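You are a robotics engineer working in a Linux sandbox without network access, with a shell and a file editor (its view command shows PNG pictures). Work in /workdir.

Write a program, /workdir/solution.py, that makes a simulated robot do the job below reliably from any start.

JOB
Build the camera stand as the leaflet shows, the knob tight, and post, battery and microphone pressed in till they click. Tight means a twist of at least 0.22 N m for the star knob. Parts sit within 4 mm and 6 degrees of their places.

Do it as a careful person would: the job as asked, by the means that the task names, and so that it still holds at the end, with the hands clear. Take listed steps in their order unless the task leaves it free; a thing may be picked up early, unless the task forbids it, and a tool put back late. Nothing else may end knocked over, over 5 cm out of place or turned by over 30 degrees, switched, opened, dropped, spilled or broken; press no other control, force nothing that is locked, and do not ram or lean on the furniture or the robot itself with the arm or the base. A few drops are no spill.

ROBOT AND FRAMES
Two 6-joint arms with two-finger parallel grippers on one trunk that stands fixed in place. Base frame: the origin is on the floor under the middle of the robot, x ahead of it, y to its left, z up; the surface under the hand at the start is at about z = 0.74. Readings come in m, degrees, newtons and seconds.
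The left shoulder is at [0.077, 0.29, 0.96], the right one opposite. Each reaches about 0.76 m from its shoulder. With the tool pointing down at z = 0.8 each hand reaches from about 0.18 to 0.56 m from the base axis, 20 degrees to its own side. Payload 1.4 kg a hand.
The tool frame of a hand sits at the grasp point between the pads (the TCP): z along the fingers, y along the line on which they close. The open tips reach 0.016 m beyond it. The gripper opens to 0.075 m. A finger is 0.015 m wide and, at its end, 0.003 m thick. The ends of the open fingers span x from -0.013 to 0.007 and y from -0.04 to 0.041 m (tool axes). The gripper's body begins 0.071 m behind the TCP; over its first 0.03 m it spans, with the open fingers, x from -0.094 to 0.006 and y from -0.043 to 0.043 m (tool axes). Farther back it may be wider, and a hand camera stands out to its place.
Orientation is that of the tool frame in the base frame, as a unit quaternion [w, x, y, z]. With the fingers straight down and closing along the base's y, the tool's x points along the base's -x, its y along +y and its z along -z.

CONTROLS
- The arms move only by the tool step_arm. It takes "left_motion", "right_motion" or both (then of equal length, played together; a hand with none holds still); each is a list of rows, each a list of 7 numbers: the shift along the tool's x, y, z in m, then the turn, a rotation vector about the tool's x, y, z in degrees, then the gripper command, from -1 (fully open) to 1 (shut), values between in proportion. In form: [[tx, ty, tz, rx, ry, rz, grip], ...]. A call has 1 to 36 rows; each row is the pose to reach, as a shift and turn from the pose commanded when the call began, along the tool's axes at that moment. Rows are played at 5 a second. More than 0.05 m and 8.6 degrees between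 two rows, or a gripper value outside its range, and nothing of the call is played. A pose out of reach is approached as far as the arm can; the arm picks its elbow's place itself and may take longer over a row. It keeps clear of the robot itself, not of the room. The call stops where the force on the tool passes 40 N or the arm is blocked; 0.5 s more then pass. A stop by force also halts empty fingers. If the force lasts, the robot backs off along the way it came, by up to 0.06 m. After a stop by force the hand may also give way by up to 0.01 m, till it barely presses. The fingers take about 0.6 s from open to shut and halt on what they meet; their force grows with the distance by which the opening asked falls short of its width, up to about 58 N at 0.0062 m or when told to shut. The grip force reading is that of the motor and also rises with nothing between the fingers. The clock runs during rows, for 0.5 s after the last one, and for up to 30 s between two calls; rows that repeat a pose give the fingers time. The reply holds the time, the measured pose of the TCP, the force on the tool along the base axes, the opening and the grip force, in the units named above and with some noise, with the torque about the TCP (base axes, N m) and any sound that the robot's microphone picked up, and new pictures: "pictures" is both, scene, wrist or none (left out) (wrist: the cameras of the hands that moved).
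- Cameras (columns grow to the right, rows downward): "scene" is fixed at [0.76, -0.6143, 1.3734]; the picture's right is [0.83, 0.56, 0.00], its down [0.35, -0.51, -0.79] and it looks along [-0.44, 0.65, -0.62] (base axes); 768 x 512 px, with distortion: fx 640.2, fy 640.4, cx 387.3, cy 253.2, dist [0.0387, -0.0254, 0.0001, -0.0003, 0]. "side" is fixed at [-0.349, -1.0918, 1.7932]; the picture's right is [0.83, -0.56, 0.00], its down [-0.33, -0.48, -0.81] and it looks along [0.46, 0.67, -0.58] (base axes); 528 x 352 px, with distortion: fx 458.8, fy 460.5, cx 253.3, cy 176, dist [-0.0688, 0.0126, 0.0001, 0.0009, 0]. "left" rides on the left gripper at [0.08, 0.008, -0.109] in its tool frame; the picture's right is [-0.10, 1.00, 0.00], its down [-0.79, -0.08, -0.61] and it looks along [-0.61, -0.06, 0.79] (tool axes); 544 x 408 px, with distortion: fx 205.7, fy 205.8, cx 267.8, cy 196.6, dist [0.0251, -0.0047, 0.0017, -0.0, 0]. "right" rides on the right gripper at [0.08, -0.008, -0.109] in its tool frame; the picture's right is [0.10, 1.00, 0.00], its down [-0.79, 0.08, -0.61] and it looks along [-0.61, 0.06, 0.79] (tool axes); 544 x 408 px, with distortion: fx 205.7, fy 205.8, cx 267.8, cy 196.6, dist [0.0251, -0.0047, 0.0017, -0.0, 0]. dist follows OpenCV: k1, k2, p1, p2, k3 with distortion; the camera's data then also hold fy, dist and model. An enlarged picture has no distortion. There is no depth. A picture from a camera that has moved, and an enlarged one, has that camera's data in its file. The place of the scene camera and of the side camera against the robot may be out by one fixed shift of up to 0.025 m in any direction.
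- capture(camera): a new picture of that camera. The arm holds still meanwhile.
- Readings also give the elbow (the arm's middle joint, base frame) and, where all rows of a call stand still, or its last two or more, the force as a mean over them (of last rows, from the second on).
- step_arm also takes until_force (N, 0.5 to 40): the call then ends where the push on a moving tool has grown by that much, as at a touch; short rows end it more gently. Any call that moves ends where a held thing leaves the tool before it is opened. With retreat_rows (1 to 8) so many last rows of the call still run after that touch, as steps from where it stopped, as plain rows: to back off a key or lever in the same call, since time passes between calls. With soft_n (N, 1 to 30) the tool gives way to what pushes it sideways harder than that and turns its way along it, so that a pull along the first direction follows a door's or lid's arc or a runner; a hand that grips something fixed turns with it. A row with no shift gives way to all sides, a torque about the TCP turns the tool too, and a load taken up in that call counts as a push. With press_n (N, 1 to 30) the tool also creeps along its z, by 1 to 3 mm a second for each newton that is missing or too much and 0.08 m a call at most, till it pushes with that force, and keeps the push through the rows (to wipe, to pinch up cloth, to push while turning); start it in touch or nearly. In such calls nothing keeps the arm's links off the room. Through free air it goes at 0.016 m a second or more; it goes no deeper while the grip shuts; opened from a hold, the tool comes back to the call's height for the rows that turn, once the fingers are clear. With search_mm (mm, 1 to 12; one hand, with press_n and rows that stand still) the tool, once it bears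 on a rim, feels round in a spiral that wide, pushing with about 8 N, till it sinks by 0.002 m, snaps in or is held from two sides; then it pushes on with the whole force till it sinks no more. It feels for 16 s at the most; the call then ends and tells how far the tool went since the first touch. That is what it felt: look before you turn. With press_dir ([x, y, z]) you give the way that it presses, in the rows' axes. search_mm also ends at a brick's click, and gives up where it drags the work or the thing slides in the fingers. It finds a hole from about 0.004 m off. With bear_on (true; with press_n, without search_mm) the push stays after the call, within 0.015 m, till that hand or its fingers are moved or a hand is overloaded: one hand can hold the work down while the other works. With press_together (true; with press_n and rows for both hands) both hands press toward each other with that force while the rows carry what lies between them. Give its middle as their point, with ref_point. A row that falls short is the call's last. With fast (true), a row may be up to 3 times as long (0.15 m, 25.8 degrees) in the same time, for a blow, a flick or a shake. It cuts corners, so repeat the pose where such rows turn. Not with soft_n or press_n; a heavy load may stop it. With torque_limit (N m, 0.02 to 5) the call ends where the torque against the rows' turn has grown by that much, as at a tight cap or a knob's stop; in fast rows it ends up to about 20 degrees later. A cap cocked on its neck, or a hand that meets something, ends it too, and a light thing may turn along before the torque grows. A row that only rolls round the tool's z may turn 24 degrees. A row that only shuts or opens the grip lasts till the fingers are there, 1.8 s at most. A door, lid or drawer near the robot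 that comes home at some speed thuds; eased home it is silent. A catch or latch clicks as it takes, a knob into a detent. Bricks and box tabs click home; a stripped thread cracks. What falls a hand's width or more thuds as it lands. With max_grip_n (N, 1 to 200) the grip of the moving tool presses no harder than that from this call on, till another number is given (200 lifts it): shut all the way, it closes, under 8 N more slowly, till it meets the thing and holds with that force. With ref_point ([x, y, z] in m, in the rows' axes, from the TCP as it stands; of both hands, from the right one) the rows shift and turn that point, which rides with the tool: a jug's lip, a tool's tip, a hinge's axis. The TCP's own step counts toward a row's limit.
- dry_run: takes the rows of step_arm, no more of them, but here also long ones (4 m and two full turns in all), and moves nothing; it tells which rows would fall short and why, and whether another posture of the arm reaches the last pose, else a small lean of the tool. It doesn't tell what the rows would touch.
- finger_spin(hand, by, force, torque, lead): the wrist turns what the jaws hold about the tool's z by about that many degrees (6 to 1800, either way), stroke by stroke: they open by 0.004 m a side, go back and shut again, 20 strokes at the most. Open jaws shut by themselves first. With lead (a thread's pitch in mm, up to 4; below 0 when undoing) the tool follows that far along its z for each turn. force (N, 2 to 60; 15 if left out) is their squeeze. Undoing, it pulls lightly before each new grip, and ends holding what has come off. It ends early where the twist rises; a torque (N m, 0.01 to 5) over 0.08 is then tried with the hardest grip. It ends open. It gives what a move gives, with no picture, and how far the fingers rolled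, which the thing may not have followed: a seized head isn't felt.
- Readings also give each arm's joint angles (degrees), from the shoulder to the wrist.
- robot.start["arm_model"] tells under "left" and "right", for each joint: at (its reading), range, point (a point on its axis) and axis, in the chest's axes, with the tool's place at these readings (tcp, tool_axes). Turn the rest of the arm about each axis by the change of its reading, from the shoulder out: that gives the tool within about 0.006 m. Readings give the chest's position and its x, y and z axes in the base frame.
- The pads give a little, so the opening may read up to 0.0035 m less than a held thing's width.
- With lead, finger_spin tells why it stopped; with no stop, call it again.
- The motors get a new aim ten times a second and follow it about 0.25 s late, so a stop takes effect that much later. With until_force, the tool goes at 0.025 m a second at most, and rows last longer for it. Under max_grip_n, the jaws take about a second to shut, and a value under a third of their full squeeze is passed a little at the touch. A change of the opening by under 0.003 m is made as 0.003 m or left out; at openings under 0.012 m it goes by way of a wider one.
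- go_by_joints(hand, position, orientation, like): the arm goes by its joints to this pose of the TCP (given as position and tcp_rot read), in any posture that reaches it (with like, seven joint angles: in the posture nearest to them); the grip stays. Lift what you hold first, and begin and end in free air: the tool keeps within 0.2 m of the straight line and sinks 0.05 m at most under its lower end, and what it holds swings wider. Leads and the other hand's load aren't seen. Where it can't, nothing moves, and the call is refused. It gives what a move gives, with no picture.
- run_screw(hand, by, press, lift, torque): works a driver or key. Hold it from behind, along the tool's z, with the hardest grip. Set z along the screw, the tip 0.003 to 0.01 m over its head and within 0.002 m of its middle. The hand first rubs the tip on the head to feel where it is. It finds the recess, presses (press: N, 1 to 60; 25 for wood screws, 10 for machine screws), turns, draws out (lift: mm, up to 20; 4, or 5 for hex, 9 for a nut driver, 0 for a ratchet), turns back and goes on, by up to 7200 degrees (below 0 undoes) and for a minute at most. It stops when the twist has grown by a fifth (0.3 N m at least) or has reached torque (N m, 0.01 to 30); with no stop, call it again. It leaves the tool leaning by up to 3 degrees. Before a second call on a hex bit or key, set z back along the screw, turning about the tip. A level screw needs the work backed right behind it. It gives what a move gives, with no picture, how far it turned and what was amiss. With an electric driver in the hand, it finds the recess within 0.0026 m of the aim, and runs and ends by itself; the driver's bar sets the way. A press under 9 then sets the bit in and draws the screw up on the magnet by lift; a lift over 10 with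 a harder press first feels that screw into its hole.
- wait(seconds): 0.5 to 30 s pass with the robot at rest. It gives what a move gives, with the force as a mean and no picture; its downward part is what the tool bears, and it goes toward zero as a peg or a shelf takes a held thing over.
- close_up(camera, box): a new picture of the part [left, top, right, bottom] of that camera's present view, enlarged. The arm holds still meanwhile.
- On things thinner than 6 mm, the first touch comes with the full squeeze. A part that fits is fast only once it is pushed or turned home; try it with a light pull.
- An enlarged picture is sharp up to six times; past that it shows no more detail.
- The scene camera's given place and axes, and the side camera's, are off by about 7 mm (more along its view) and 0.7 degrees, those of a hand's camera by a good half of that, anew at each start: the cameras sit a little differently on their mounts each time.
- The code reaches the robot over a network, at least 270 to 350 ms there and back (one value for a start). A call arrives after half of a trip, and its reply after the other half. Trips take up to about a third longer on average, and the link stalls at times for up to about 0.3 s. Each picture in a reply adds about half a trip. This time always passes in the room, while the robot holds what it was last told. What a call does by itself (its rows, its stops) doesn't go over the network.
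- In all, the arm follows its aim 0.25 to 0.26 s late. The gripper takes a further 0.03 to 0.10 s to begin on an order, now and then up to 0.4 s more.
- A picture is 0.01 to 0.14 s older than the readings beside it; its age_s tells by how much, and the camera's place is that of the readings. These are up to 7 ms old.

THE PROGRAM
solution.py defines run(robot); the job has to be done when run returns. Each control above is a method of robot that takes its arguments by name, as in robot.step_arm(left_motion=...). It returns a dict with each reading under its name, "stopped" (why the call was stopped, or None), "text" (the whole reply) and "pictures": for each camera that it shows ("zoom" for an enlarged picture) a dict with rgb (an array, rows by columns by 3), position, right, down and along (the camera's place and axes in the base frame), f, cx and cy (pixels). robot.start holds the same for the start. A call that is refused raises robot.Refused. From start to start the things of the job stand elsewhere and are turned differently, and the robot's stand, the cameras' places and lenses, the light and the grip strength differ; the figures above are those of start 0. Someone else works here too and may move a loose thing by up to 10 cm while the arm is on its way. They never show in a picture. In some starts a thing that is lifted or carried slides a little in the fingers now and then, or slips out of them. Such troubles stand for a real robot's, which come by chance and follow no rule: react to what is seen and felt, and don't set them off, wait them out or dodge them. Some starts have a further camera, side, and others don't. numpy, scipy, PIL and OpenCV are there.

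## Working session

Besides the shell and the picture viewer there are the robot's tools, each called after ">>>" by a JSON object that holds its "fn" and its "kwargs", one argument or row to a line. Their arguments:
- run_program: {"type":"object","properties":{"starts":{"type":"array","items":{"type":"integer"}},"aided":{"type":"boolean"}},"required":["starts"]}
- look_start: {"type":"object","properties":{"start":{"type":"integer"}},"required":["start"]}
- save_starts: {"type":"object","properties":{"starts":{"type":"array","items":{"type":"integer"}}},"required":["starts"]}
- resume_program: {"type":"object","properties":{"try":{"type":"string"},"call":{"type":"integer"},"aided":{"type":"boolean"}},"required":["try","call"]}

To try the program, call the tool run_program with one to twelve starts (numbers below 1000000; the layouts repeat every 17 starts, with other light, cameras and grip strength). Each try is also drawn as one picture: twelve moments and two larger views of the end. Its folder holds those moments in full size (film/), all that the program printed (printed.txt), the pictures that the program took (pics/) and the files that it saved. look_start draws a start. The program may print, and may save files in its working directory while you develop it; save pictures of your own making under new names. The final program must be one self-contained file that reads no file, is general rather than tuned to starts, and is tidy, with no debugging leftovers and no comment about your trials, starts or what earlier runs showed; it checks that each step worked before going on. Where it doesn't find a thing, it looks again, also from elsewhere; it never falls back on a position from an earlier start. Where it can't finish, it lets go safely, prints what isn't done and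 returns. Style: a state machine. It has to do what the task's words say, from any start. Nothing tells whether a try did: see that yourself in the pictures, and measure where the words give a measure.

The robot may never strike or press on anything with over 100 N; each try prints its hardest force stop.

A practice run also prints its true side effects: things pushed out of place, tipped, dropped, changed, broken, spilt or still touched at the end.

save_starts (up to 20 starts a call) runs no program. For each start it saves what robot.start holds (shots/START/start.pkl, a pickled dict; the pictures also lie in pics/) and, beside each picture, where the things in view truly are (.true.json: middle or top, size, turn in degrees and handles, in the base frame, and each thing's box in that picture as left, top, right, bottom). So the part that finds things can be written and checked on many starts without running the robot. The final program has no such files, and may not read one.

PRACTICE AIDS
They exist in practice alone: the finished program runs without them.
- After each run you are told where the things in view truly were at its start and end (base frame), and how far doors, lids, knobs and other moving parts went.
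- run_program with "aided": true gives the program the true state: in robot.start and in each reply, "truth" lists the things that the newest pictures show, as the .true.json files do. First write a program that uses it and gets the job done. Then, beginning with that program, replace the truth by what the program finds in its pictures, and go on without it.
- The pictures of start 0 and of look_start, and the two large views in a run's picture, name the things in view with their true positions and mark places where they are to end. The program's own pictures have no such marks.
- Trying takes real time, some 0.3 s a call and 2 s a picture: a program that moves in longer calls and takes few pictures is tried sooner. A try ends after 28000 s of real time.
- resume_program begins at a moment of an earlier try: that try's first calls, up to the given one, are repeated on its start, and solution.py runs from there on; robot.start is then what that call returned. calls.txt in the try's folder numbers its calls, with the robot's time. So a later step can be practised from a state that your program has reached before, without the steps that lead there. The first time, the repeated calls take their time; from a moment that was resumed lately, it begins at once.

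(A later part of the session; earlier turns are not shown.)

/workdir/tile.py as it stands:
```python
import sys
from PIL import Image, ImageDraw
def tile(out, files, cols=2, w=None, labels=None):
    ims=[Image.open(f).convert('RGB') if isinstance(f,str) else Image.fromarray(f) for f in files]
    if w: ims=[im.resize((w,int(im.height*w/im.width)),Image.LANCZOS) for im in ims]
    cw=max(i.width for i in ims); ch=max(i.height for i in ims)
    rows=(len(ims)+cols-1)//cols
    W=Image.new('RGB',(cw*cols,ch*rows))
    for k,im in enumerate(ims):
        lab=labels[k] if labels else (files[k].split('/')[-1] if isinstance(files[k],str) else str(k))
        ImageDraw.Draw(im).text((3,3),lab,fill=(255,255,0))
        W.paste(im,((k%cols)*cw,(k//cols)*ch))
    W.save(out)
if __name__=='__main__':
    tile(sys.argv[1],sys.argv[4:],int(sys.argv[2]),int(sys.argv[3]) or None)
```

View /workdir/view/leaf.png

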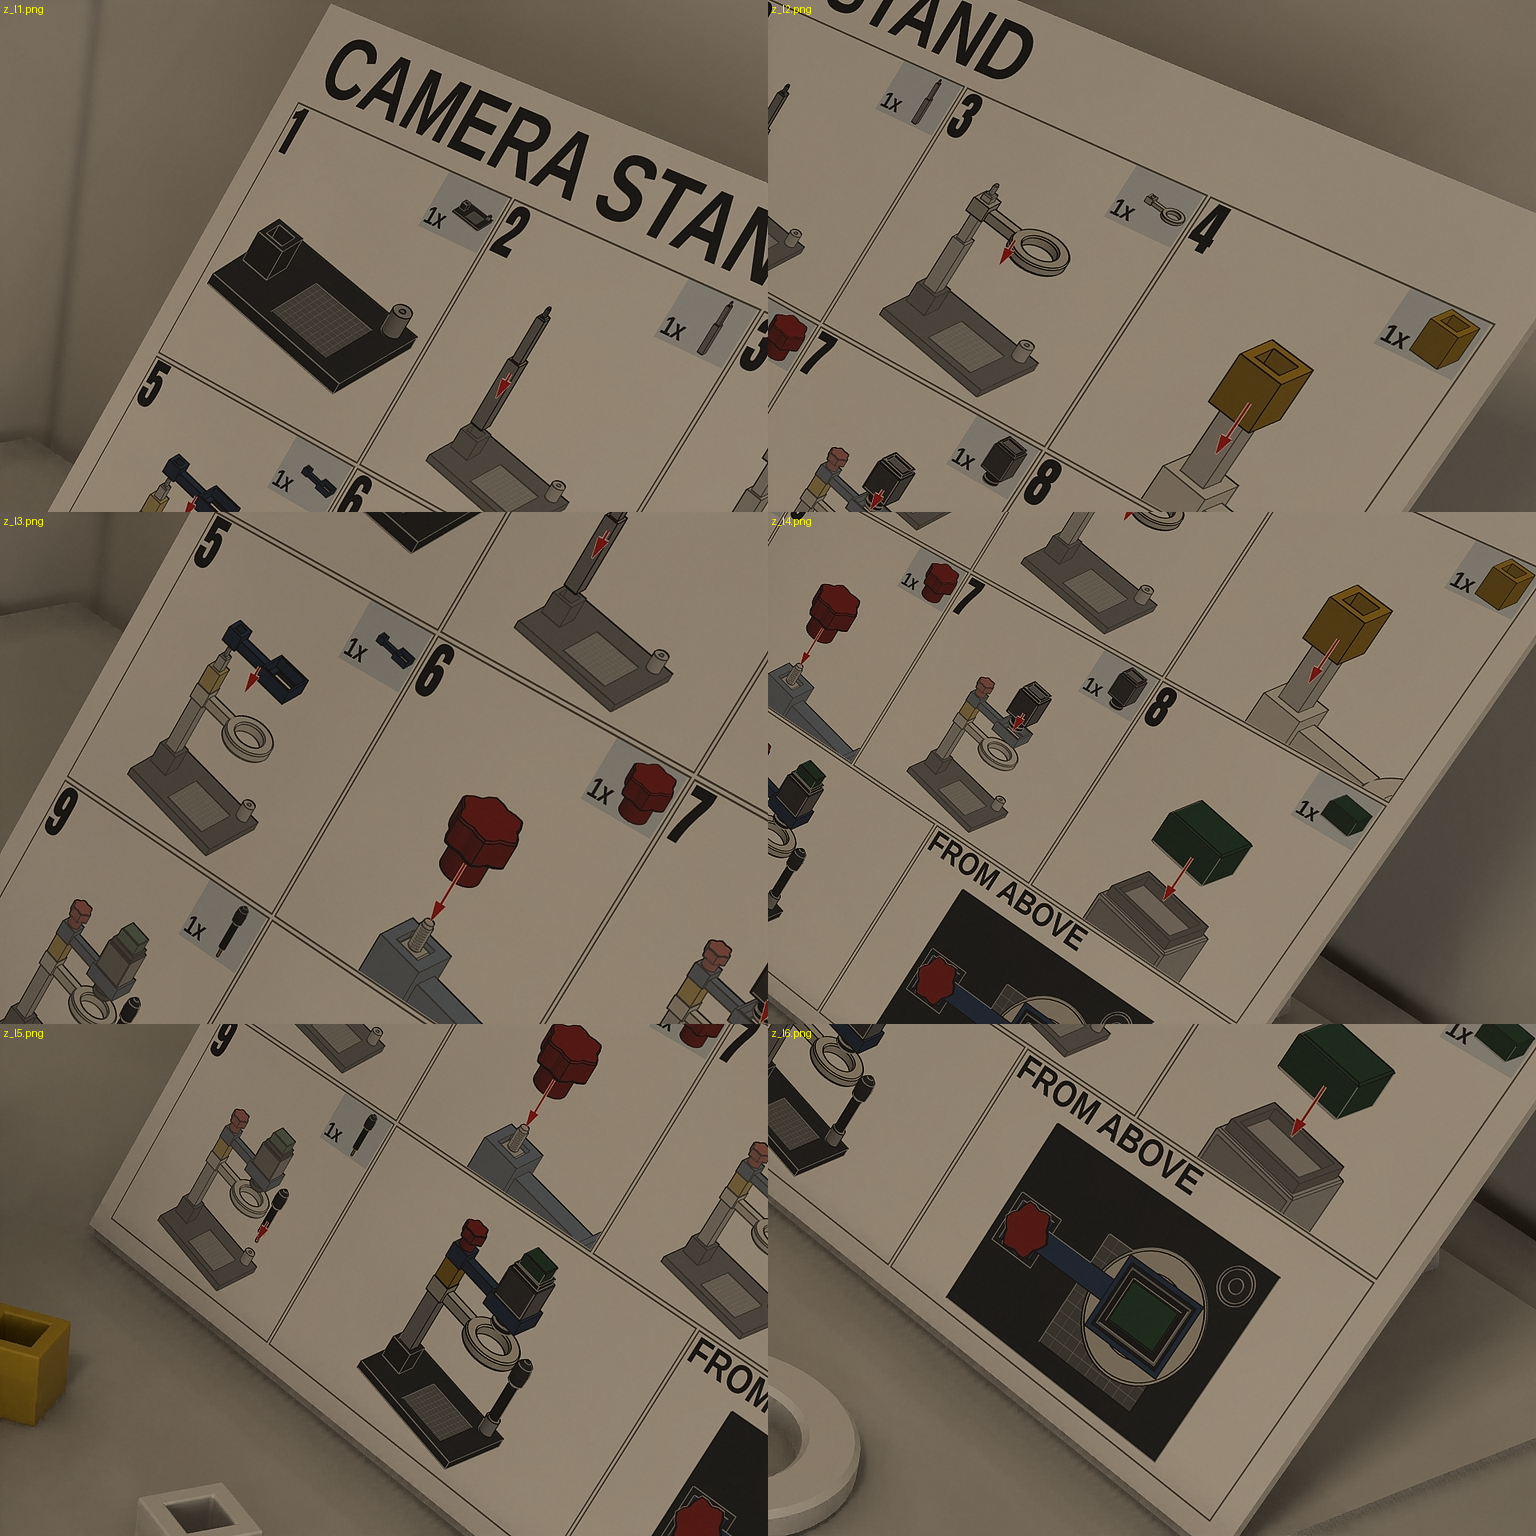

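View /workdir/view/parts.png

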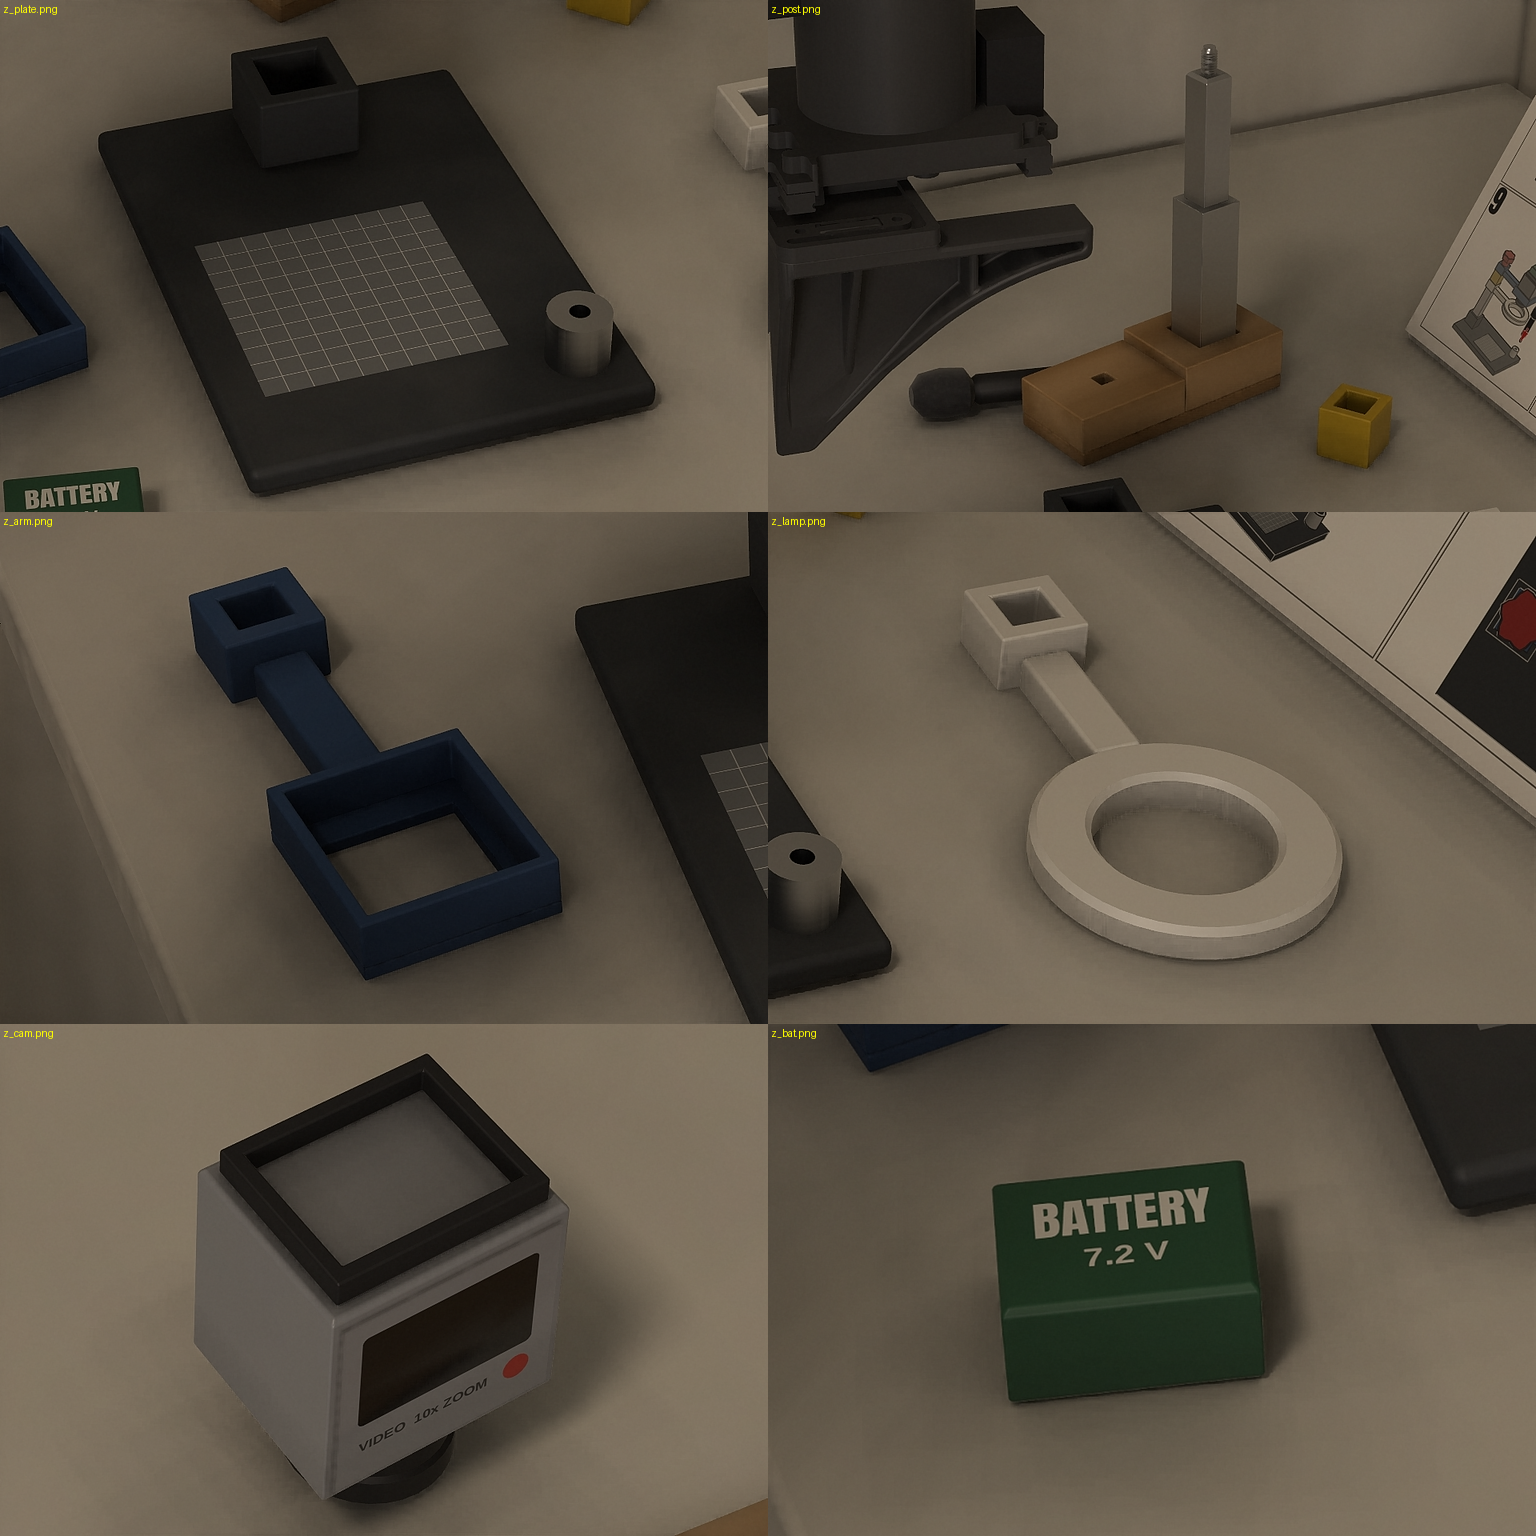

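```bash
cd /workdir
python3 - <<'EOF'
import pickle, numpy as np
from scipy.spatial.transform import Rotation as Rot
np.set_printoptions(precision=4,suppress=True,linewidth=200)
def zero(m):
    P=np.array(m['point']);A=np.array(m['axis']);at=np.radians(m['at']);tcp=np.array(m['tcp']);R=np.array(m['tool_axes']).T
    for i in range(7):
        if i==2: continue
        r=Rot.from_rotvec(-at[i]*A[i]/np.linalg.norm(A[i])).as_matrix()
        for j in range(i+1,7):
            P[j]=P[i]+r@(P[j]-P[i]);A[j]=r@A[j]
        tcp=P[i]+r@(tcp-P[i]);R=r@R
    return P,A,tcp,R
for s in (0,5):
    d=pickle.load(open(f'shots/{s}/start.pkl','rb'))
    for h in ('left','right'):
        P,A,t,R=zero(d['arm_model'][h])
        print(s,h);print(np.c_[P,A]);print(t,R.ravel())
for s in range(17):
    d=pickle.load(open(f'shots/{s}/start.pkl','rb'))
    p=d['pictures']
    print(s,d['left_position'],d['right_position'],d['chest position'],p['scene']['position'],p['scene']['f'],p['left']['f'],p['left']['rgb'].shape, p['side']['position'] if 'side' in p else None)
EOF
```

```text
0 left
[[ 0.06    0.3    -0.0409  0.      0.     -1.    ]
 [ 0.08    0.3     0.      0.      1.      0.    ]
 [ 0.08    0.3     0.      0.      0.      0.    ]
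 [ 0.08    0.3     0.264   0.      1.     -0.    ]
 [ 0.02    0.3     0.509   0.      1.      0.    ]
 [-0.0195  0.3     0.583  -1.      0.      0.0001]
 [ 0.0201  0.2648  0.583   0.      1.     -0.0001]]
[0.064  0.1337 0.583 ] [ 1.      0.0001 -0.     -0.      0.0001 -1.     -0.0001  1.      0.0001]
0 right
[[ 0.06   -0.3    -0.0409  0.      0.      1.    ]
 [ 0.08   -0.3     0.     -0.0001  1.      0.    ]
 [ 0.08   -0.3     0.      0.      0.      0.    ]
 [ 0.08   -0.2999  0.264  -0.0001  1.      0.    ]
 [ 0.02   -0.3     0.509  -0.0001  1.     -0.    ]
 [-0.0196 -0.3     0.583   1.      0.0001 -0.    ]
 [ 0.02   -0.2647  0.583  -0.0001  1.     -0.    ]]
[ 0.064  -0.1337  0.583 ] [ 1.     -0.     -0.0001  0.     -0.      1.     -0.     -1.     -0.    ]
5 left
[[ 0.06    0.3    -0.0409  0.      0.     -1.    ]
 [ 0.08    0.2999  0.     -0.0001  1.      0.    ]
 [ 0.08    0.2999  0.      0.      0.      0.    ]
 [ 0.08    0.3     0.264  -0.0001  1.     -0.    ]
 [ 0.02    0.3     0.509  -0.0001  1.     -0.    ]
 [-0.0195  0.3     0.5829 -1.     -0.0001  0.    ]
 [ 0.0199  0.2646  0.583  -0.0001  1.      0.    ]]
[0.064  0.1337 0.583 ] [ 1.      0.      0.0001  0.0001 -0.     -1.     -0.      1.     -0.    ]
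5 right
[[ 0.06   -0.3    -0.0409  0.      0.      1.    ]
 [ 0.08   -0.3     0.      0.0001  1.      0.    ]
 [ 0.08   -0.3     0.      0.      0.      0.    ]
 [ 0.08   -0.3     0.264   0.0001  1.     -0.    ]
 [ 0.0201 -0.3     0.509   0.0001  1.     -0.    ]
 [-0.0195 -0.3     0.583   1.     -0.0001 -0.0001]
 [ 0.02   -0.2647  0.583   0.0002  1.      0.0001]]
[ 0.0641 -0.1337  0.583 ] [ 1.     -0.0001  0.0002 -0.0001  0.0001  1.     -0.0001 -1.      0.0001]
0 [0.3115, 0.1211, 0.9589] [0.3021, -0.1404, 1.0122] [-0.0001, -0.0, 0.96] [ 0.76   -0.6143  1.3734] 640.2 205.7 (408, 544, 3) [-0.349  -1.0918  1.7932]
1 [0.35, 0.3531, 0.9585] [0.3014, -0.3887, 0.9555] [-0.0001, 0.0, 0.9598] [ 0.563  -0.5489  1.5759] 684.1 205.7 (408, 544, 3) [-0.0838 -1.0029  2.1349]
2 [0.3116, 0.1179, 0.9598] [0.3047, -0.1365, 0.9601] [0.0, -0.0, 0.9598] [ 0.2943 -0.6973  1.3641] 669.2 205.7 (408, 544, 3) [ 0.1231 -1.3476  1.6994]
3 [0.2829, 0.1789, 1.0158] [0.2599, -0.0871, 1.0192] [0.0, -0.0001, 0.9599] [ 0.1346 -0.8592  1.7138] 684.1 205.7 (408, 544, 3) [ 0.7211 -0.6119  1.4816]
4 [0.3115, 0.1225, 0.9596] [0.2598, -0.0862, 1.0034] [0.0, -0.0001, 0.9599] [ 0.735  -0.7519  1.7069] 684.1 205.7 (408, 544, 3) [ 0.1957 -0.5032  1.4684]
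5 [0.3499, 0.1813, 0.9585] [0.3142, -0.1095, 0.9587] [-0.0003, 0.0002, 0.96] [ 0.4402 -0.5629  1.4825] 684.1 205.7 (408, 544, 3) [ 0.8377 -1.0294  2.0135]
6 [0.298, 0.2575, 1.0102] [0.2662, -0.0614, 0.9583] [-0.0001, -0.0001, 0.9602] [ 0.2083 -0.6634  1.3861] 676.2 205.7 (408, 544, 3) [ 0.096  -1.2861  1.7881]
7 [0.2584, 0.0875, 1.0064] [0.3111, -0.1228, 0.9595] [-0.0, -0.0001, 0.9599] [ 0.2422 -0.9539  1.5925] 684.1 205.7 (408, 544, 3) [ 0.7823 -0.5273  1.4715]
8 [0.299, 0.1446, 0.9886] [0.3182, -0.0977, 0.9595] [0.0, 0.0002, 0.9601] [ 0.1737 -0.7488  1.3451] 684.1 205.7 (408, 544, 3) [-0.0421 -1.3625  1.718 ]
9 [0.3305, 0.2136, 0.9579] [0.26, -0.0803, 1.0017] [0.0001, -0.0, 0.9599] [ 0.0848 -0.5974  1.3499] 671.3 205.7 (408, 544, 3) [-0.2059 -1.166   1.7429]
10 [0.2937, 0.1575, 1.0249] [0.3144, -0.1106, 0.9839] [0.0, 0.0001, 0.96] [ 0.6873 -0.495   1.5483] 632.2 205.7 (408, 544, 3) [ 0.1718 -0.166   1.7686]
11 [0.3092, 0.1235, 1.003] [0.3135, -0.1129, 0.9597] [0.0, 0.0001, 0.9601] [ 0.5402 -0.4895  1.575 ] 501.2 205.7 (408, 544, 3) [ 0.237  -0.9899  1.5125]
12 [0.2616, 0.0731, 0.9889] [0.301, -0.1442, 0.9793] [-0.0002, 0.0, 0.9599] [ 0.7783 -0.4258  1.5846] 530.1 205.7 (408, 544, 3) [ 0.1623 -0.6487  1.4653]
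13 [0.2941, 0.1596, 0.9796] [0.3197, -0.0965, 0.9583] [0.0001, -0.0, 0.96] [ 0.0585 -0.8254  1.6455] 684.1 205.7 (408, 544, 3) [ 0.693  -0.6903  1.7944]
14 [0.3497, 0.1863, 0.9595] [0.3215, -0.0858, 0.9594] [0.0, -0.0002, 0.9599] [ 0.5988 -0.5879  1.4677] 559.5 205.7 (408, 544, 3) [ 0.1313 -0.3605  2.0136]
15 [0.2922, 0.1613, 0.9792] [0.3169, -0.1026, 0.9586] [0.0001, 0.0002, 0.9599] [ 0.83   -0.6106  1.8526] 684.1 205.7 (408, 544, 3) [ 0.3265 -0.4842  1.5775]
16 [0.3416, 0.1964, 0.959] [0.316, -0.1056, 0.9585] [0.0, 0.0001, 0.9601] [ 0.2231 -0.954   1.5283] 684.1 205.7 (408, 544, 3) [ 0.7029 -0.4194  1.5138]
```

```bash
mkdir -p /workdir/dev; cd /workdir/dev; cat > kin.py <<'EOF'
import numpy as np, cv2
from scipy.spatial.transform import Rotation
X,Y,Z=np.eye(3)
def rot(v):
    return cv2.Rodrigues(np.asarray(v,float).reshape(3))[0]
def rotvec(R):
    return Rotation.from_matrix(R[:3,:3]).as_rotvec()
def pose(R=None,p=(0,0,0)):
    T=np.eye(4)
    if R is not None: T[:3,:3]=R
    T[:3,3]=p
    return T
def inv(T):
    return pose(T[:3,:3].T,-T[:3,:3].T@T[:3,3])
def app(T,P):
    return np.asarray(P,float)@T[:3,:3].T+T[:3,3]
def Rx(a): c,s=np.cos(a),np.sin(a); return np.array([[1,0,0],[0,c,-s],[0,s,c]])
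def Ry(a): c,s=np.cos(a),np.sin(a); return np.array([[c,0,s],[0,1,0],[-s,0,c]])
def Rz(a): c,s=np.cos(a),np.sin(a); return np.array([[c,-s,0],[s,c,0],[0,0,1]])
def wrap(a,p=2*np.pi): return (a+p/2)%p-p/2
SIDE={'left':-1,'right':1}
LO=np.radians([-148,-88,2,-88,2,-118]);HI=np.radians([173,118,175,88,178,118])
def chain(h,q):
    s=SIDE[h]
    p1=np.array([0.06,-0.3*s,0.96]);R=Rz(s*q[0]);n=R[:,1]
    p2=p1+R@[0.02,0,0];R=R@Ry(q[1])
    p3=p2+R@[0,0,0.264];R=R@Ry(q[2])
    p4=p3+R@[-0.06,0,0.245];R=R@Ry(q[3])
    w=p4+R@[0,0,0.074];a5=s*R[:,0];R=R@Rx(s*q[4]);a6=R[:,1];R=R@Ry(q[5])
    T=pose(R@np.array([[1,0,0],[0,0,s],[0,-s,0]]),w+R@[0.044,0.1663*s,0])
    return T,np.array([p1,p2,p3,p4,w,w]),np.array([s*Z,n,n,n,a5,a6])
def fk(h,q): return chain(h,q)[0]
def jac(h,q):
    T,P,A=chain(h,q)
    return np.vstack([np.cross(A,T[:3,3]-P).T,A.T])
L1=0.264;L2=np.hypot(0.06,0.245);BEND=np.arctan2(0.06,0.245)
def ik(h,T):
    s=SIDE[h]
    w=T[:3,3]-0.044*T[:3,0]-0.1663*T[:3,2]-[0.06,-0.3*s,0.96]
    a=np.arctan2(w[1],w[0]);R=Rz(a)
    z=R.T@T[:3,2]
    pitch=np.arctan2(z[0],z[2])
    if pitch<-0.5: pitch+=2*np.pi
    q5=np.arccos(np.clip(s*z[1],-1,1))
    u=np.hypot(w[0],w[1])-0.02-0.074*np.sin(pitch);v=w[2]-0.074*np.cos(pitch)
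    c=(u*u+v*v-L1*L1-L2*L2)/(2*L1*L2)
    if abs(c)>1: return None
    e=np.arccos(c)
    q2=np.arctan2(u,v)-np.arctan2(L2*np.sin(e),L1+L2*np.cos(e));q3=e+BEND
    x=(R@Ry(pitch)@Rx(s*q5)).T@T[:3,0]
    return np.array([s*a,q2,q3,pitch-q2-q3,q5,np.arctan2(-x[2],x[0])])
def read_pose(r,h):
    w,x,y,z=r[h+'_tcp_rot']
    return pose(Rotation.from_quat([x,y,z,w]).as_matrix(),r[h+'_position'])
def read_q(r,h):
    return np.radians(np.delete(r[h+'_joint angles'],2))
def down(p,yaw=0,tilt=0):
    "tool pose: camera side opposite to heading yaw, fingers leaning tilt toward the heading"
    return pose(Rz(yaw)@Ry(-tilt)@np.diag([-1.,1,-1]),p)
def quat(T):
    x,y,z,w=Rotation.from_matrix(T[:3,:3]).as_quat()
    return [float(w),float(x),float(y),float(z)]
if __name__=='__main__':
    import pickle
    np.set_printoptions(precision=4,suppress=True,linewidth=200)
    for s in (0,3,9):
        d=pickle.load(open(f'/workdir/shots/{s}/start.pkl','rb'))
        for h in SIDE:
            q=read_q(d,h);T=read_pose(d,h)
            print(h,(inv(T)@fk(h,q))[:3,3],rotvec(inv(T)@fk(h,q)),np.degrees(ik(h,T)-q))
    for z in (0.755,0.80,0.87,0.90,0.94,0.97,1.0):
        row=[]
        for tilt in (0,10,20,30,45,60):
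            best=0
            for r in np.arange(0.2,0.85,0.005):
                q=ik('left',down([0.06+r,0.3,z],0,np.radians(tilt)))
                if q is not None and (q>LO+0.05).all() and (q<HI-0.05).all() and q[2]>np.radians(30): best=r
            row.append(best)
        print(z,np.round(row,3))
EOF
python3 kin.py
cat > /workdir/solution.py <<'EOF'
import sys,pickle,time
sys.path.insert(0,'/workdir/dev')
from kin import *
np.set_printoptions(precision=2,suppress=True,linewidth=200)
def run(robot):
    h='right';log=[]
    C=read_pose(robot.start,h)
    def show(tag,r):
        T=read_pose(r,h);q=read_q(r,h);qc=ik(h,C)
        log.append((tag,C.copy(),{k:v for k,v in r.items() if k!='pictures'}))
        print(tag,r['time_s'],'err mm',(T[:3,3]-C[:3,3])*1e3,'dq',np.degrees(ik(h,T)-qc),'F',r[h+'_ft_force'],r[h+'_ft_torque'],r['stopped'])
    def go(T,tag,hold=0,**kw):
        nonlocal C
        D=inv(C)@T;v=rotvec(D);n=int(max(1,np.ceil(np.linalg.norm(D[:3,3])/0.03),np.ceil(np.degrees(np.linalg.norm(v))/6)))
        rows=[[*map(float,D[:3,3]*k/n),*map(float,np.degrees(v)*k/n),-1] for k in range(1,n+1)]
        rows+=[rows[-1]]*hold
        r=robot.step_arm(**{h+'_motion':rows},pictures='none',**kw);C=T.copy();show(tag,r);return r
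    t0=time.time()
    print(robot.dry_run(right_motion=[[0,0,0.01,0,0,0,-1],[-0.5,0,0.01,0,0,0,-1]])['text'])
    r=go(down([0.42,-0.1,0.88],0.3,0.2),'A');print(r['text'])
    for w in (0.5,1,3,10): show(f'wait{w}',robot.wait(seconds=w))
    for ax in range(3):
        for d in [2]*5+[-2]*8+[2]*3:
            T=C.copy();T[ax,3]+=d*1e-3;go(T,f'ax{ax} {d}')
    for d in [1]*4+[-1]*6:
        go(C@pose(Rz(np.radians(d))),f'rz {d}')
    T=down([0.35,-0.2,0.95],-0.3,0.0)
    r=robot.go_by_joints(hand=h,position=[float(a) for a in T[:3,3]],orientation=quat(T));C=T;show('gbj',r);print(r['text'])
    go(C,'still');go(C,'still',hold=4)
    print('real',time.time()-t0)
    pickle.dump(log,open('log.pkl','wb'))
EOF
```

```text
left [-0.0002 -0.0005  0.0004] [ 0.0003  0.0001 -0.0003] [-0.039  -0.0864  0.0157  0.0747  0.0187 -0.0538]
right [ 0.0001 -0.0003  0.0002] [0.0006 0.001  0.0005] [ 0.029   0.0043 -0.0642 -0.0063 -0.0009  0.0003]
left [-0.0003 -0.0002  0.0001] [-0.      0.0002 -0.0003] [-0.0068 -0.0874  0.0751 -0.001   0.0037 -0.0217]
right [-0.     -0.0002 -0.0001] [-0.0005  0.0024  0.0003] [ 0.0902 -0.0491  0.0661 -0.1001  0.1128  0.0751]
left [ 0.0003 -0.      0.0002] [-0.0003  0.0004  0.0015] [-0.0359  0.0348 -0.0846  0.0228 -0.0128  0.0491]
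right [-0.0002  0.     -0.0002] [ 0.0002 -0.001   0.0025] [ 0.0093  0.0023  0.0597 -0.029  -0.0473 -0.1343]
0.755 [0.485 0.525 0.57  0.61  0.665 0.715]
0.8 [0.48  0.52  0.565 0.605 0.665 0.715]
0.87 [0.46  0.505 0.545 0.59  0.655 0.71 ]
0.9 [0.445 0.495 0.535 0.58  0.65  0.705]
0.94 [0.415 0.475 0.52  0.565 0.635 0.695]
0.97 [0.38  0.455 0.505 0.55  0.62  0.685]
1.0 [0.33  0.425 0.485 0.535 0.605 0.675]
```

>>> {"fn": "run_program", "kwargs": {
  "starts": [8]
}}

```text
start 8: the program ran to its end; ended at 82 s after 67 calls; force stops 0; side effects: none; picture: runs/003_start8/film.png
truly, at the start (base frame, m): stand plate middle [0.484, -0.058, 0.76], turned -96.0 degrees; ring lamp middle [0.649, -0.117, 0.75], turned -97.0 degrees; square spacer middle [0.653, 0.065, 0.754], turned 127.0 degrees; camera arm middle [0.345, 0.01, 0.75], turned -85.0 degrees; video camera middle [0.415, -0.328, 0.78], turned 7.0 degrees; square post middle [0.612, 0.152, 0.838], turned -77.0 degrees; star knob middle [0.334, 0.239, 0.753], turned -6.0 degrees; camera battery middle [0.345, -0.15, 0.75], turned -16.0 degrees; microphone middle [0.51, 0.178, 0.75], turned 59.0 degrees; post block middle [0.58, 0.145, 0.757], turned -77.0 degrees; swap box lid flap middle [0.49, -0.398, 0.741], turned to 0.0 degrees (shut 90.0, open 0.0)
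truly, at the end (base frame, m): stand plate middle [0.484, -0.058, 0.76], turned -96.0 degrees; ring lamp middle [0.649, -0.117, 0.75], turned -97.0 degrees; square spacer middle [0.653, 0.065, 0.754], turned 127.0 degrees; camera arm middle [0.345, 0.01, 0.75], turned -85.0 degrees; video camera middle [0.415, -0.328, 0.78], turned 7.0 degrees; square post middle [0.612, 0.152, 0.838], turned -77.0 degrees; star knob middle [0.334, 0.239, 0.753], turned -6.0 degrees; camera battery middle [0.345, -0.15, 0.75], turned -16.0 degrees; microphone middle [0.51, 0.178, 0.75], turned 59.0 degrees; swap box lid flap middle [0.49, -0.398, 0.741], turned to 0.0 degrees (shut 90.0, open 0.0); swap box left lid wing middle [0.374, -0.501, 0.741], turned to 0.0 degrees (shut 90.0, open 0.0); post block middle [0.58, 0.145, 0.757], turned -77.0 degrees; swap box lid middle [0.49, -0.504, 0.741], turned to 0.0 degrees (shut 90.0, open 0.0); swap box right lid wing middle [0.606, -0.501, 0.741], turned to 0.0 degrees (shut 90.0, open 0.0)
truly, parts that move: swap box lid flap turns from 90 (shut) to 0 (open) degrees: 0 at the start, 0 to 0 on the way, 0 at the end; swap box left lid wing turns from 90 (shut) to 0 (open) degrees: 0 at the start, 0 to 0 on the way, 0 at the end; swap box lid turns from 90 (shut) to 0 (open) degrees: 0 at the start, 0 to 0 on the way, 0 at the end; swap box right lid wing turns from 90 (shut) to 0 (open) degrees: 0 at the start, 0 to 0 on the way, 0 at the end
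.3 -0.9 -0.8] dq [-0.09 -0.14  0.42 -0.31 -0.01 -0.01] F [-1.3, -1.1, -2.2] [0.04, -0.08, 0.04] None
ax2 2 67.5 err mm [-0.3 -0.8 -1.5] dq [-0.09  0.01  0.34 -0.27 -0.06 -0.11] F [-0.5, -0.7, -0.9] [0.02, -0.03, 0.01] None
rz 1 68.5 err mm [ 0.3 -1.  -0.8] dq [-0.12  0.08  0.06 -0.05  0.04 -0.11] F [-3.2, -2.5, -0.2] [0.02, -0.02, 0.02] None
rz 1 69.5 err mm [-0.4  0.  -0.6] dq [ 0.11  0.07  0.03  0.02  0.15 -0.19] F [0.3, 0.1, -0.8] [0.0, 0.02, 0.03] None
rz 1 70.4 err mm [-0.6  1.2 -0.7] dq [ 0.27  0.15 -0.08  0.02  0.15 -0.22] F [-3.0, -2.6, -0.8] [0.04, 0.0, 0.07] None
rz 1 71.4 err mm [-1.2 -0.2 -1. ] dq [ 0.14  0.11  0.05  0.16  0.16 -0.19] F [0.4, 0.6, -0.1] [0.02, 0.05, 0.01] None
rz -1 72.4 err mm [-1.4 -0.4 -0.8] dq [0.06 0.02 0.15 0.15 0.09 0.17] F [-1.5, -0.3, -1.5] [-0.03, -0.01, -0.03] None
rz -1 73.4 err mm [-1.4 -0.2 -0.7] dq [0.07 0.05 0.08 0.21 0.13 0.48] F [-0.3, -0.8, 0.3] [0.04, -0.02, -0.05] None
rz -1 74.4 err mm [0.  0.1 0.7] dq [ 0.06 -0.15  0.07 -0.04  0.16  0.17] F [3.6, 3.0, 1.5] [0.01, 0.06, -0.05] None
rz -1 75.4 err mm [ 0.3 -0.5  0.4] dq [-0.1  -0.06  0.    0.02  0.02  0.32] F [-0.5, 0.1, 1.0] [0.05, -0.05, -0.05] None
rz -1 76.4 err mm [ 0.1 -1.1  0.4] dq [-0.23 -0.21  0.24 -0.12 -0.23 -0.05] F [0.7, -0.9, 0.3] [0.0, -0.01, -0.04] None
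rz -1 77.5 err mm [ 0.8 -2.8  0.1] dq [-0.47 -0.09  0.12  0.04 -0.16  0.11] F [-3.3, -1.1, -0.3] [0.05, -0.02, -0.03] None
gbj 78.7 err mm [ 1.4  0.9 -0.1] dq [ 0.16  0.18 -0.24 -0.14  0.09 -0.12] F [2.8, 1.1, 0.2] [-0.03, -0.04, 0.03] None
time_s: 78.7
left_position: [0.2989, 0.1444, 0.9886]
left_tcp_rot: [-0.008, 0.003, 1.0, 0.007]
left_ft_force: [-0.7, 0.2, -1.6]
left_ft_torque: [-0.02, 0.0, 0.0]
left_grip_width: 0.075
left_grasp_force: 0.1
left_joint angles: [29.0, 12.2, 0.0, 89.3, 79.7, 90.3, 28.7]
left_elbow: [0.126, 0.2629, 1.218]
right_position: [0.3514, -0.1991, 0.9499]
right_tcp_rot: [0.002, 0.147, 0.989, 0.0]
right_ft_force: [2.8, 1.1, 0.2]
right_ft_torque: [-0.03, -0.04, 0.03]
right_grip_width: 0.075
right_grasp_force: 0.1
right_joint angles: [14.9, 16.0, 0.0, 93.1, 70.7, 90.2, 31.7]
right_elbow: [0.1498, -0.2761, 1.2139]
chest position: [0.0, 0.0002, 0.9601]
chest axes: [[1.0, 0.0, 0.0], [0.0, 1.0, 0.0], [0.0, 0.0, 1.0]]
still 79.7 err mm [ 1.  -0.3 -0.3] dq [ 0.05  0.2  -0.22  0.    0.26 -0.12] F [1.9, 0.6, 1.9] [-0.01, -0.03, -0.03] None
still 81.5 err mm [ 1.  -0.3 -0.4] dq [ 0.05  0.2  -0.2  -0.02  0.26 -0.12] F [0.6, 0.6, 0.1] [-0.03, 0.02, 0.02] None
real 72.00136709213257
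```

```bash
cd /workdir; cat $(ls -d runs/* | tail -1)/printed.txt | grep -v '^left_'
```

```text
right hand would fall short: row 2 (row 2: joint 4 at its end (1 is at the shoulder); short by 0.385 m and 0.0 degrees; no clear posture reaches the last pose from here)
A 2.0 err mm [-2.   2.   1.1] dq [ 0.31 -0.19  0.05  0.19 -0.09  0.29] F [0.7, 0.8, -0.2] [0.0, 0.05, -0.03] None
time_s: 2.0
right_position: [0.418, -0.098, 0.8811]
right_tcp_rot: [0.098, -0.149, 0.984, 0.016]
right_ft_force: [0.7, 0.8, -0.2]
right_ft_torque: [0.0, 0.05, -0.03]
right_grip_width: 0.075
right_grasp_force: 0.0
right_joint angles: [29.1, 32.3, 0.0, 84.7, 51.8, 92.2, 11.7]
right_elbow: [0.2009, -0.2221, 1.1831]
right joints allow a turn about the tool's z of: [110.0, -130.0]
chest position: [0.0, 0.0002, 0.9601]
chest axes: [[1.0, 0.0, 0.0], [0.0, 1.0, 0.0], [0.0, 0.0, 1.0]]
wait0.5 3.3 err mm [-1.6  1.2  0.9] dq [ 0.18 -0.2   0.11  0.14 -0.09  0.38] F [-0.4, -1.0, 0.6] [0.02, 0.0, 0.0] None
wait1 5.1 err mm [-1.5  1.2  0.9] dq [ 0.17 -0.18  0.08  0.15 -0.09  0.38] F [-0.8, 0.0, 0.1] [0.03, 0.03, 0.0] None
wait3 8.9 err mm [-1.4  1.2  0.9] dq [ 0.16 -0.16  0.05  0.16 -0.09  0.37] F [-0.9, -0.4, -0.3] [0.02, 0.0, 0.01] None
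wait10 19.7 err mm [-1.2  1.2  0.9] dq [ 0.15 -0.12 -0.02  0.18 -0.1   0.36] F [-1.1, -0.6, 0.1] [0.0, 0.02, -0.02] None
ax0 2 20.7 err mm [-1.9  1.1  0.3] dq [ 0.2  -0.34  0.47 -0.19 -0.05  0.4 ] F [-0.8, -1.0, -0.8] [0.04, 0.01, 0.0] None
ax0 2 21.6 err mm [-1.9  0.6  0.4] dq [ 0.15 -0.4   0.54 -0.21 -0.07  0.23] F [-3.0, -1.1, -1.1] [-0.01, -0.03, -0.01] None
ax0 2 22.6 err mm [-0.7  0.9  0.7] dq [ 0.14 -0.35  0.41 -0.33  0.01  0.21] F [-1.8, -0.3, -0.3] [0.02, 0.0, -0.03] None
ax0 2 23.6 err mm [-1.1  0.9  0.6] dq [ 0.16 -0.43  0.55 -0.4   0.01  0.24] F [-0.6, -0.8, -0.2] [0.03, -0.01, -0.04] None
ax0 2 24.6 err mm [-0.4  1.   0.4] dq [ 0.13 -0.27  0.35 -0.36  0.    0.2 ] F [-4.5, -3.2, -0.7] [0.03, -0.02, 0.02] None
ax0 -2 25.6 err mm [0.4 2.3 0.5] dq [ 0.28  0.07 -0.22 -0.08  0.13  0.23] F [5.6, 1.9, 0.7] [0.03, 0.0, 0.01] None
ax0 -2 26.6 err mm [-0.1  0.1 -2.2] dq [ 0.05  0.46 -0.22  0.14  0.12  0.13] F [1.2, 1.9, 0.2] [0.03, -0.01, 0.0] None
ax0 -2 27.6 err mm [ 0.  -0.6 -1.9] dq [-0.04  0.38 -0.17  0.16  0.1   0.04] F [2.7, 1.6, -1.0] [-0.01, 0.02, -0.01] None
ax0 -2 28.6 err mm [ 0.2 -0.3 -1.9] dq [-0.04  0.42 -0.24  0.14 -0.03 -0.18] F [3.1, 1.6, -0.3] [-0.01, 0.03, 0.02] None
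ax0 -2 29.6 err mm [ 0.1 -1.6 -1.6] dq [-0.19  0.25 -0.02  0.1  -0.06 -0.33] F [1.7, 0.9, 0.4] [0.01, 0.03, 0.05] None
ax0 -2 30.6 err mm [ 0.4 -1.3 -1.8] dq [-0.18  0.35 -0.13  0.1  -0.05 -0.2 ] F [-1.2, -1.1, -0.2] [0.0, 0.04, 0.0] None
ax0 -2 31.6 err mm [ 0.6 -1.3 -1.4] dq [-0.2   0.36 -0.24  0.2  -0.05 -0.22] F [1.5, 0.4, 0.1] [-0.01, 0.0, 0.03] None
ax0 -2 32.6 err mm [ 0.9 -0.7 -1.1] dq [-0.19  0.43 -0.42  0.27 -0.16 -0.2 ] F [5.5, 1.8, 0.2] [0.02, 0.07, 0.03] None
ax0 2 33.6 err mm [-1.  -1.7 -1.3] dq [-0.19 -0.04  0.36 -0.04 -0.14 -0.09] F [-4.0, -2.0, -1.9] [0.01, -0.04, 0.0] None
ax0 2 34.6 err mm [-0.8 -0.1  1.2] dq [ 0.03 -0.5   0.51 -0.3  -0.01  0.1 ] F [-1.6, -0.9, -1.0] [-0.01, 0.01, 0.02] None
ax0 2 35.6 err mm [-0.5 -0.3  1.5] dq [-0.03 -0.49  0.42 -0.22 -0.01  0.17] F [-2.2, -0.5, -1.3] [0.05, -0.05, -0.02] None
ax1 2 36.6 err mm [ 0.  -0.3  1.1] dq [-0.05 -0.36  0.32 -0.25 -0.03  0.03] F [-2.2, 0.1, 0.5] [0.03, -0.01, -0.02] None
ax1 2 37.6 err mm [ 0.7 -1.6  0.8] dq [-0.27 -0.25  0.22 -0.16 -0.11 -0.18] F [-1.8, -1.1, -0.2] [0.03, -0.01, 0.01] None
ax1 2 38.6 err mm [ 0.3 -1.2  0.8] dq [-0.23 -0.33  0.34 -0.24 -0.21 -0.14] F [-1.5, -1.1, -0.6] [0.0, -0.01, 0.02] None
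ax1 2 39.6 err mm [ 0.5 -1.   0.7] dq [-0.22 -0.26  0.26 -0.23 -0.21 -0.13] F [-0.8, -2.2, -0.5] [0.06, -0.01, 0.01] None
ax1 2 40.6 err mm [ 0.7 -1.2  0.6] dq [-0.26 -0.25  0.26 -0.24 -0.21 -0.16] F [-4.7, -3.3, -0.6] [0.0, -0.02, 0.06] None
ax1 -2 41.6 err mm [1.  0.3 0.9] dq [-0.09 -0.14  0.02 -0.21 -0.13  0.11] F [-0.5, -0.6, 0.1] [0.01, 0.04, -0.01] None
ax1 -2 42.5 err mm [1.  1.3 0.6] dq [-0.    0.09 -0.28 -0.03 -0.14  0.32] F [1.0, -0.3, 0.8] [-0.03, 0.02, -0.01] None
ax1 -2 43.5 err mm [-1.1  0.1 -2.3] dq [ 0.05  0.33  0.01  0.1  -0.02  0.26] F [3.4, 2.1, 0.5] [0.02, 0.04, -0.03] None
ax1 -2 44.5 err mm [-0.9  0.5 -1.7] dq [ 0.09  0.38 -0.21  0.27 -0.01  0.29] F [1.5, 1.4, 1.1] [0.0, 0.05, 0.0] None
ax1 -2 45.5 err mm [-1.2  1.2 -1.6] dq [ 0.19  0.39 -0.25  0.3   0.01  0.39] F [1.8, 0.8, 0.7] [-0.03, 0.03, -0.02] None
ax1 -2 46.5 err mm [-1.4  0.6 -1.1] dq [0.15 0.16 0.   0.18 0.03 0.24] F [1.6, 0.9, 0.5] [0.03, 0.03, -0.02] None
ax1 -2 47.5 err mm [-1.5  1.2 -1. ] dq [ 0.23  0.2  -0.08  0.22  0.05  0.32] F [1.9, 1.5, 0.5] [0.01, 0.03, -0.02] None
ax1 -2 48.5 err mm [-1.5  0.7 -2.2] dq [ 0.19  0.11  0.34 -0.22  0.08  0.27] F [3.6, 2.4, 0.4] [-0.02, 0.04, 0.0] None
ax1 2 49.5 err mm [-1.8 -0.8 -2.5] dq [ 0.03 -0.09  0.73 -0.41  0.05  0.11] F [-0.2, 0.1, -0.2] [-0.01, -0.01, -0.01] None
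ax1 2 50.5 err mm [-1.6 -0.9 -1.7] dq [ 0.03 -0.21  0.72 -0.4   0.07 -0.01] F [-1.5, -0.3, -0.9] [0.01, 0.01, 0.03] None
ax1 2 51.5 err mm [ 0.2 -2.3  0.5] dq [-0.28 -0.37  0.48 -0.25  0.01 -0.09] F [-2.3, -0.7, 0.0] [0.05, -0.03, -0.01] None
ax2 2 52.5 err mm [ 0.1 -1.2  0.1] dq [-0.12 -0.35  0.54 -0.43  0.06 -0.05] F [-1.5, -1.4, -0.8] [0.02, 0.0, 0.02] None
ax2 2 53.5 err mm [ 1.  -1.9  0.1] dq [-0.27 -0.26  0.38 -0.38  0.05 -0.09] F [-0.2, 0.2, -0.4] [0.02, -0.02, -0.02] None
ax2 2 54.5 err mm [ 0.5 -1.1 -0.7] dq [-0.15 -0.12  0.36 -0.38  0.02 -0.08] F [-1.9, -0.8, -1.0] [0.01, -0.01, 0.02] None
ax2 2 55.5 err mm [-0.2 -1.5 -2. ] dq [-0.16  0.1   0.3  -0.19  0.01 -0.07] F [-2.2, -0.2, -0.6] [0.0, -0.04, 0.01] None
ax2 2 56.5 err mm [-0.4 -1.3 -2.3] dq [-0.12  0.1   0.38 -0.26  0.02 -0.04] F [0.1, -0.7, 0.2] [0.0, -0.01, -0.02] None
ax2 -2 57.5 err mm [-0.4 -1.2 -0.4] dq [-0.11  0.02  0.06  0.14  0.02 -0.03] F [0.1, 0.1, -0.7] [0.02, -0.01, 0.03] None
ax2 -2 58.5 err mm [ 0.7 -0.7  1.5] dq [-0.12 -0.15 -0.12  0.12  0.03 -0.04] F [0.7, 1.3, 0.5] [-0.05, 0.01, -0.01] None
ax2 -2 59.5 err mm [ 0.4 -0.3  1.9] dq [-0.04 -0.18 -0.16  0.2   0.03 -0.08] F [-0.7, 0.0, -0.5] [-0.02, 0.0, 0.06] None
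ax2 -2 60.5 err mm [ 0.1 -0.2  2.2] dq [-0.01 -0.25 -0.12  0.23  0.04 -0.05] F [-3.7, -3.0, -0.5] [0.01, 0.02, 0.0] None
ax2 -2 61.5 err mm [ 0.1 -0.4  2.8] dq [-0.03 -0.41 -0.01  0.17  0.08  0.04] F [0.0, 0.4, 0.9] [-0.01, 0.01, 0.01] None
ax2 -2 62.5 err mm [0.4 0.  3.1] dq [-0.02 -0.47  0.02  0.04  0.01 -0.07] F [1.0, -0.5, 1.7] [0.01, -0.03, 0.03] None
ax2 -2 63.5 err mm [0.8 0.1 3.4] dq [-0.02 -0.49 -0.   -0.    0.05  0.04] F [-2.3, -1.9, 0.3] [0.01, 0.01, 0.0] None
ax2 -2 64.5 err mm [1.1 0.1 2.5] dq [-0.05 -0.3  -0.11 -0.   -0.   -0.11] F [0.1, -1.4, 1.6] [0.01, 0.03, 0.0] None
ax2 2 65.5 err mm [ 0.9 -0.7  0.5] dq [-0.11 -0.16  0.15 -0.23  0.07 -0.04] F [-1.3, -1.0, 0.0] [0.01, -0.05, -0.01] None
ax2 2 66.5 err mm [-0.3 -0.9 -0.8] dq [-0.09 -0.14  0.42 -0.31 -0.01 -0.01] F [-1.3, -1.1, -2.2] [0.04, -0.08, 0.04] None
ax2 2 67.5 err mm [-0.3 -0.8 -1.5] dq [-0.09  0.01  0.34 -0.27 -0.06 -0.11] F [-0.5, -0.7, -0.9] [0.02, -0.03, 0.01] None
rz 1 68.5 err mm [ 0.3 -1.  -0.8] dq [-0.12  0.08  0.06 -0.05  0.04 -0.11] F [-3.2, -2.5, -0.2] [0.02, -0.02, 0.02] None
rz 1 69.5 err mm [-0.4  0.  -0.6] dq [ 0.11  0.07  0.03  0.02  0.15 -0.19] F [0.3, 0.1, -0.8] [0.0, 0.02, 0.03] None
rz 1 70.4 err mm [-0.6  1.2 -0.7] dq [ 0.27  0.15 -0.08  0.02  0.15 -0.22] F [-3.0, -2.6, -0.8] [0.04, 0.0, 0.07] None
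rz 1 71.4 err mm [-1.2 -0.2 -1. ] dq [ 0.14  0.11  0.05  0.16  0.16 -0.19] F [0.4, 0.6, -0.1] [0.02, 0.05, 0.01] None
rz -1 72.4 err mm [-1.4 -0.4 -0.8] dq [0.06 0.02 0.15 0.15 0.09 0.17] F [-1.5, -0.3, -1.5] [-0.03, -0.01, -0.03] None
rz -1 73.4 err mm [-1.4 -0.2 -0.7] dq [0.07 0.05 0.08 0.21 0.13 0.48] F [-0.3, -0.8, 0.3] [0.04, -0.02, -0.05] None
rz -1 74.4 err mm [0.  0.1 0.7] dq [ 0.06 -0.15  0.07 -0.04  0.16  0.17] F [3.6, 3.0, 1.5] [0.01, 0.06, -0.05] None
rz -1 75.4 err mm [ 0.3 -0.5  0.4] dq [-0.1  -0.06  0.    0.02  0.02  0.32] F [-0.5, 0.1, 1.0] [0.05, -0.05, -0.05] None
rz -1 76.4 err mm [ 0.1 -1.1  0.4] dq [-0.23 -0.21  0.24 -0.12 -0.23 -0.05] F [0.7, -0.9, 0.3] [0.0, -0.01, -0.04] None
rz -1 77.5 err mm [ 0.8 -2.8  0.1] dq [-0.47 -0.09  0.12  0.04 -0.16  0.11] F [-3.3, -1.1, -0.3] [0.05, -0.02, -0.03] None
gbj 78.7 err mm [ 1.4  0.9 -0.1] dq [ 0.16  0.18 -0.24 -0.14  0.09 -0.12] F [2.8, 1.1, 0.2] [-0.03, -0.04, 0.03] None
time_s: 78.7
right_position: [0.3514, -0.1991, 0.9499]
right_tcp_rot: [0.002, 0.147, 0.989, 0.0]
right_ft_force: [2.8, 1.1, 0.2]
right_ft_torque: [-0.03, -0.04, 0.03]
right_grip_width: 0.075
right_grasp_force: 0.1
right_joint angles: [14.9, 16.0, 0.0, 93.1, 70.7, 90.2, 31.7]
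right_elbow: [0.1498, -0.2761, 1.2139]
chest position: [0.0, 0.0002, 0.9601]
chest axes: [[1.0, 0.0, 0.0], [0.0, 1.0, 0.0], [0.0, 0.0, 1.0]]
still 79.7 err mm [ 1.  -0.3 -0.3] dq [ 0.05  0.2  -0.22  0.    0.26 -0.12] F [1.9, 0.6, 1.9] [-0.01, -0.03, -0.03] None
still 81.5 err mm [ 1.  -0.3 -0.4] dq [ 0.05  0.2  -0.2  -0.02  0.26 -0.12] F [0.6, 0.6, 0.1] [-0.03, 0.02, 0.02] None
real 72.00136709213257
```

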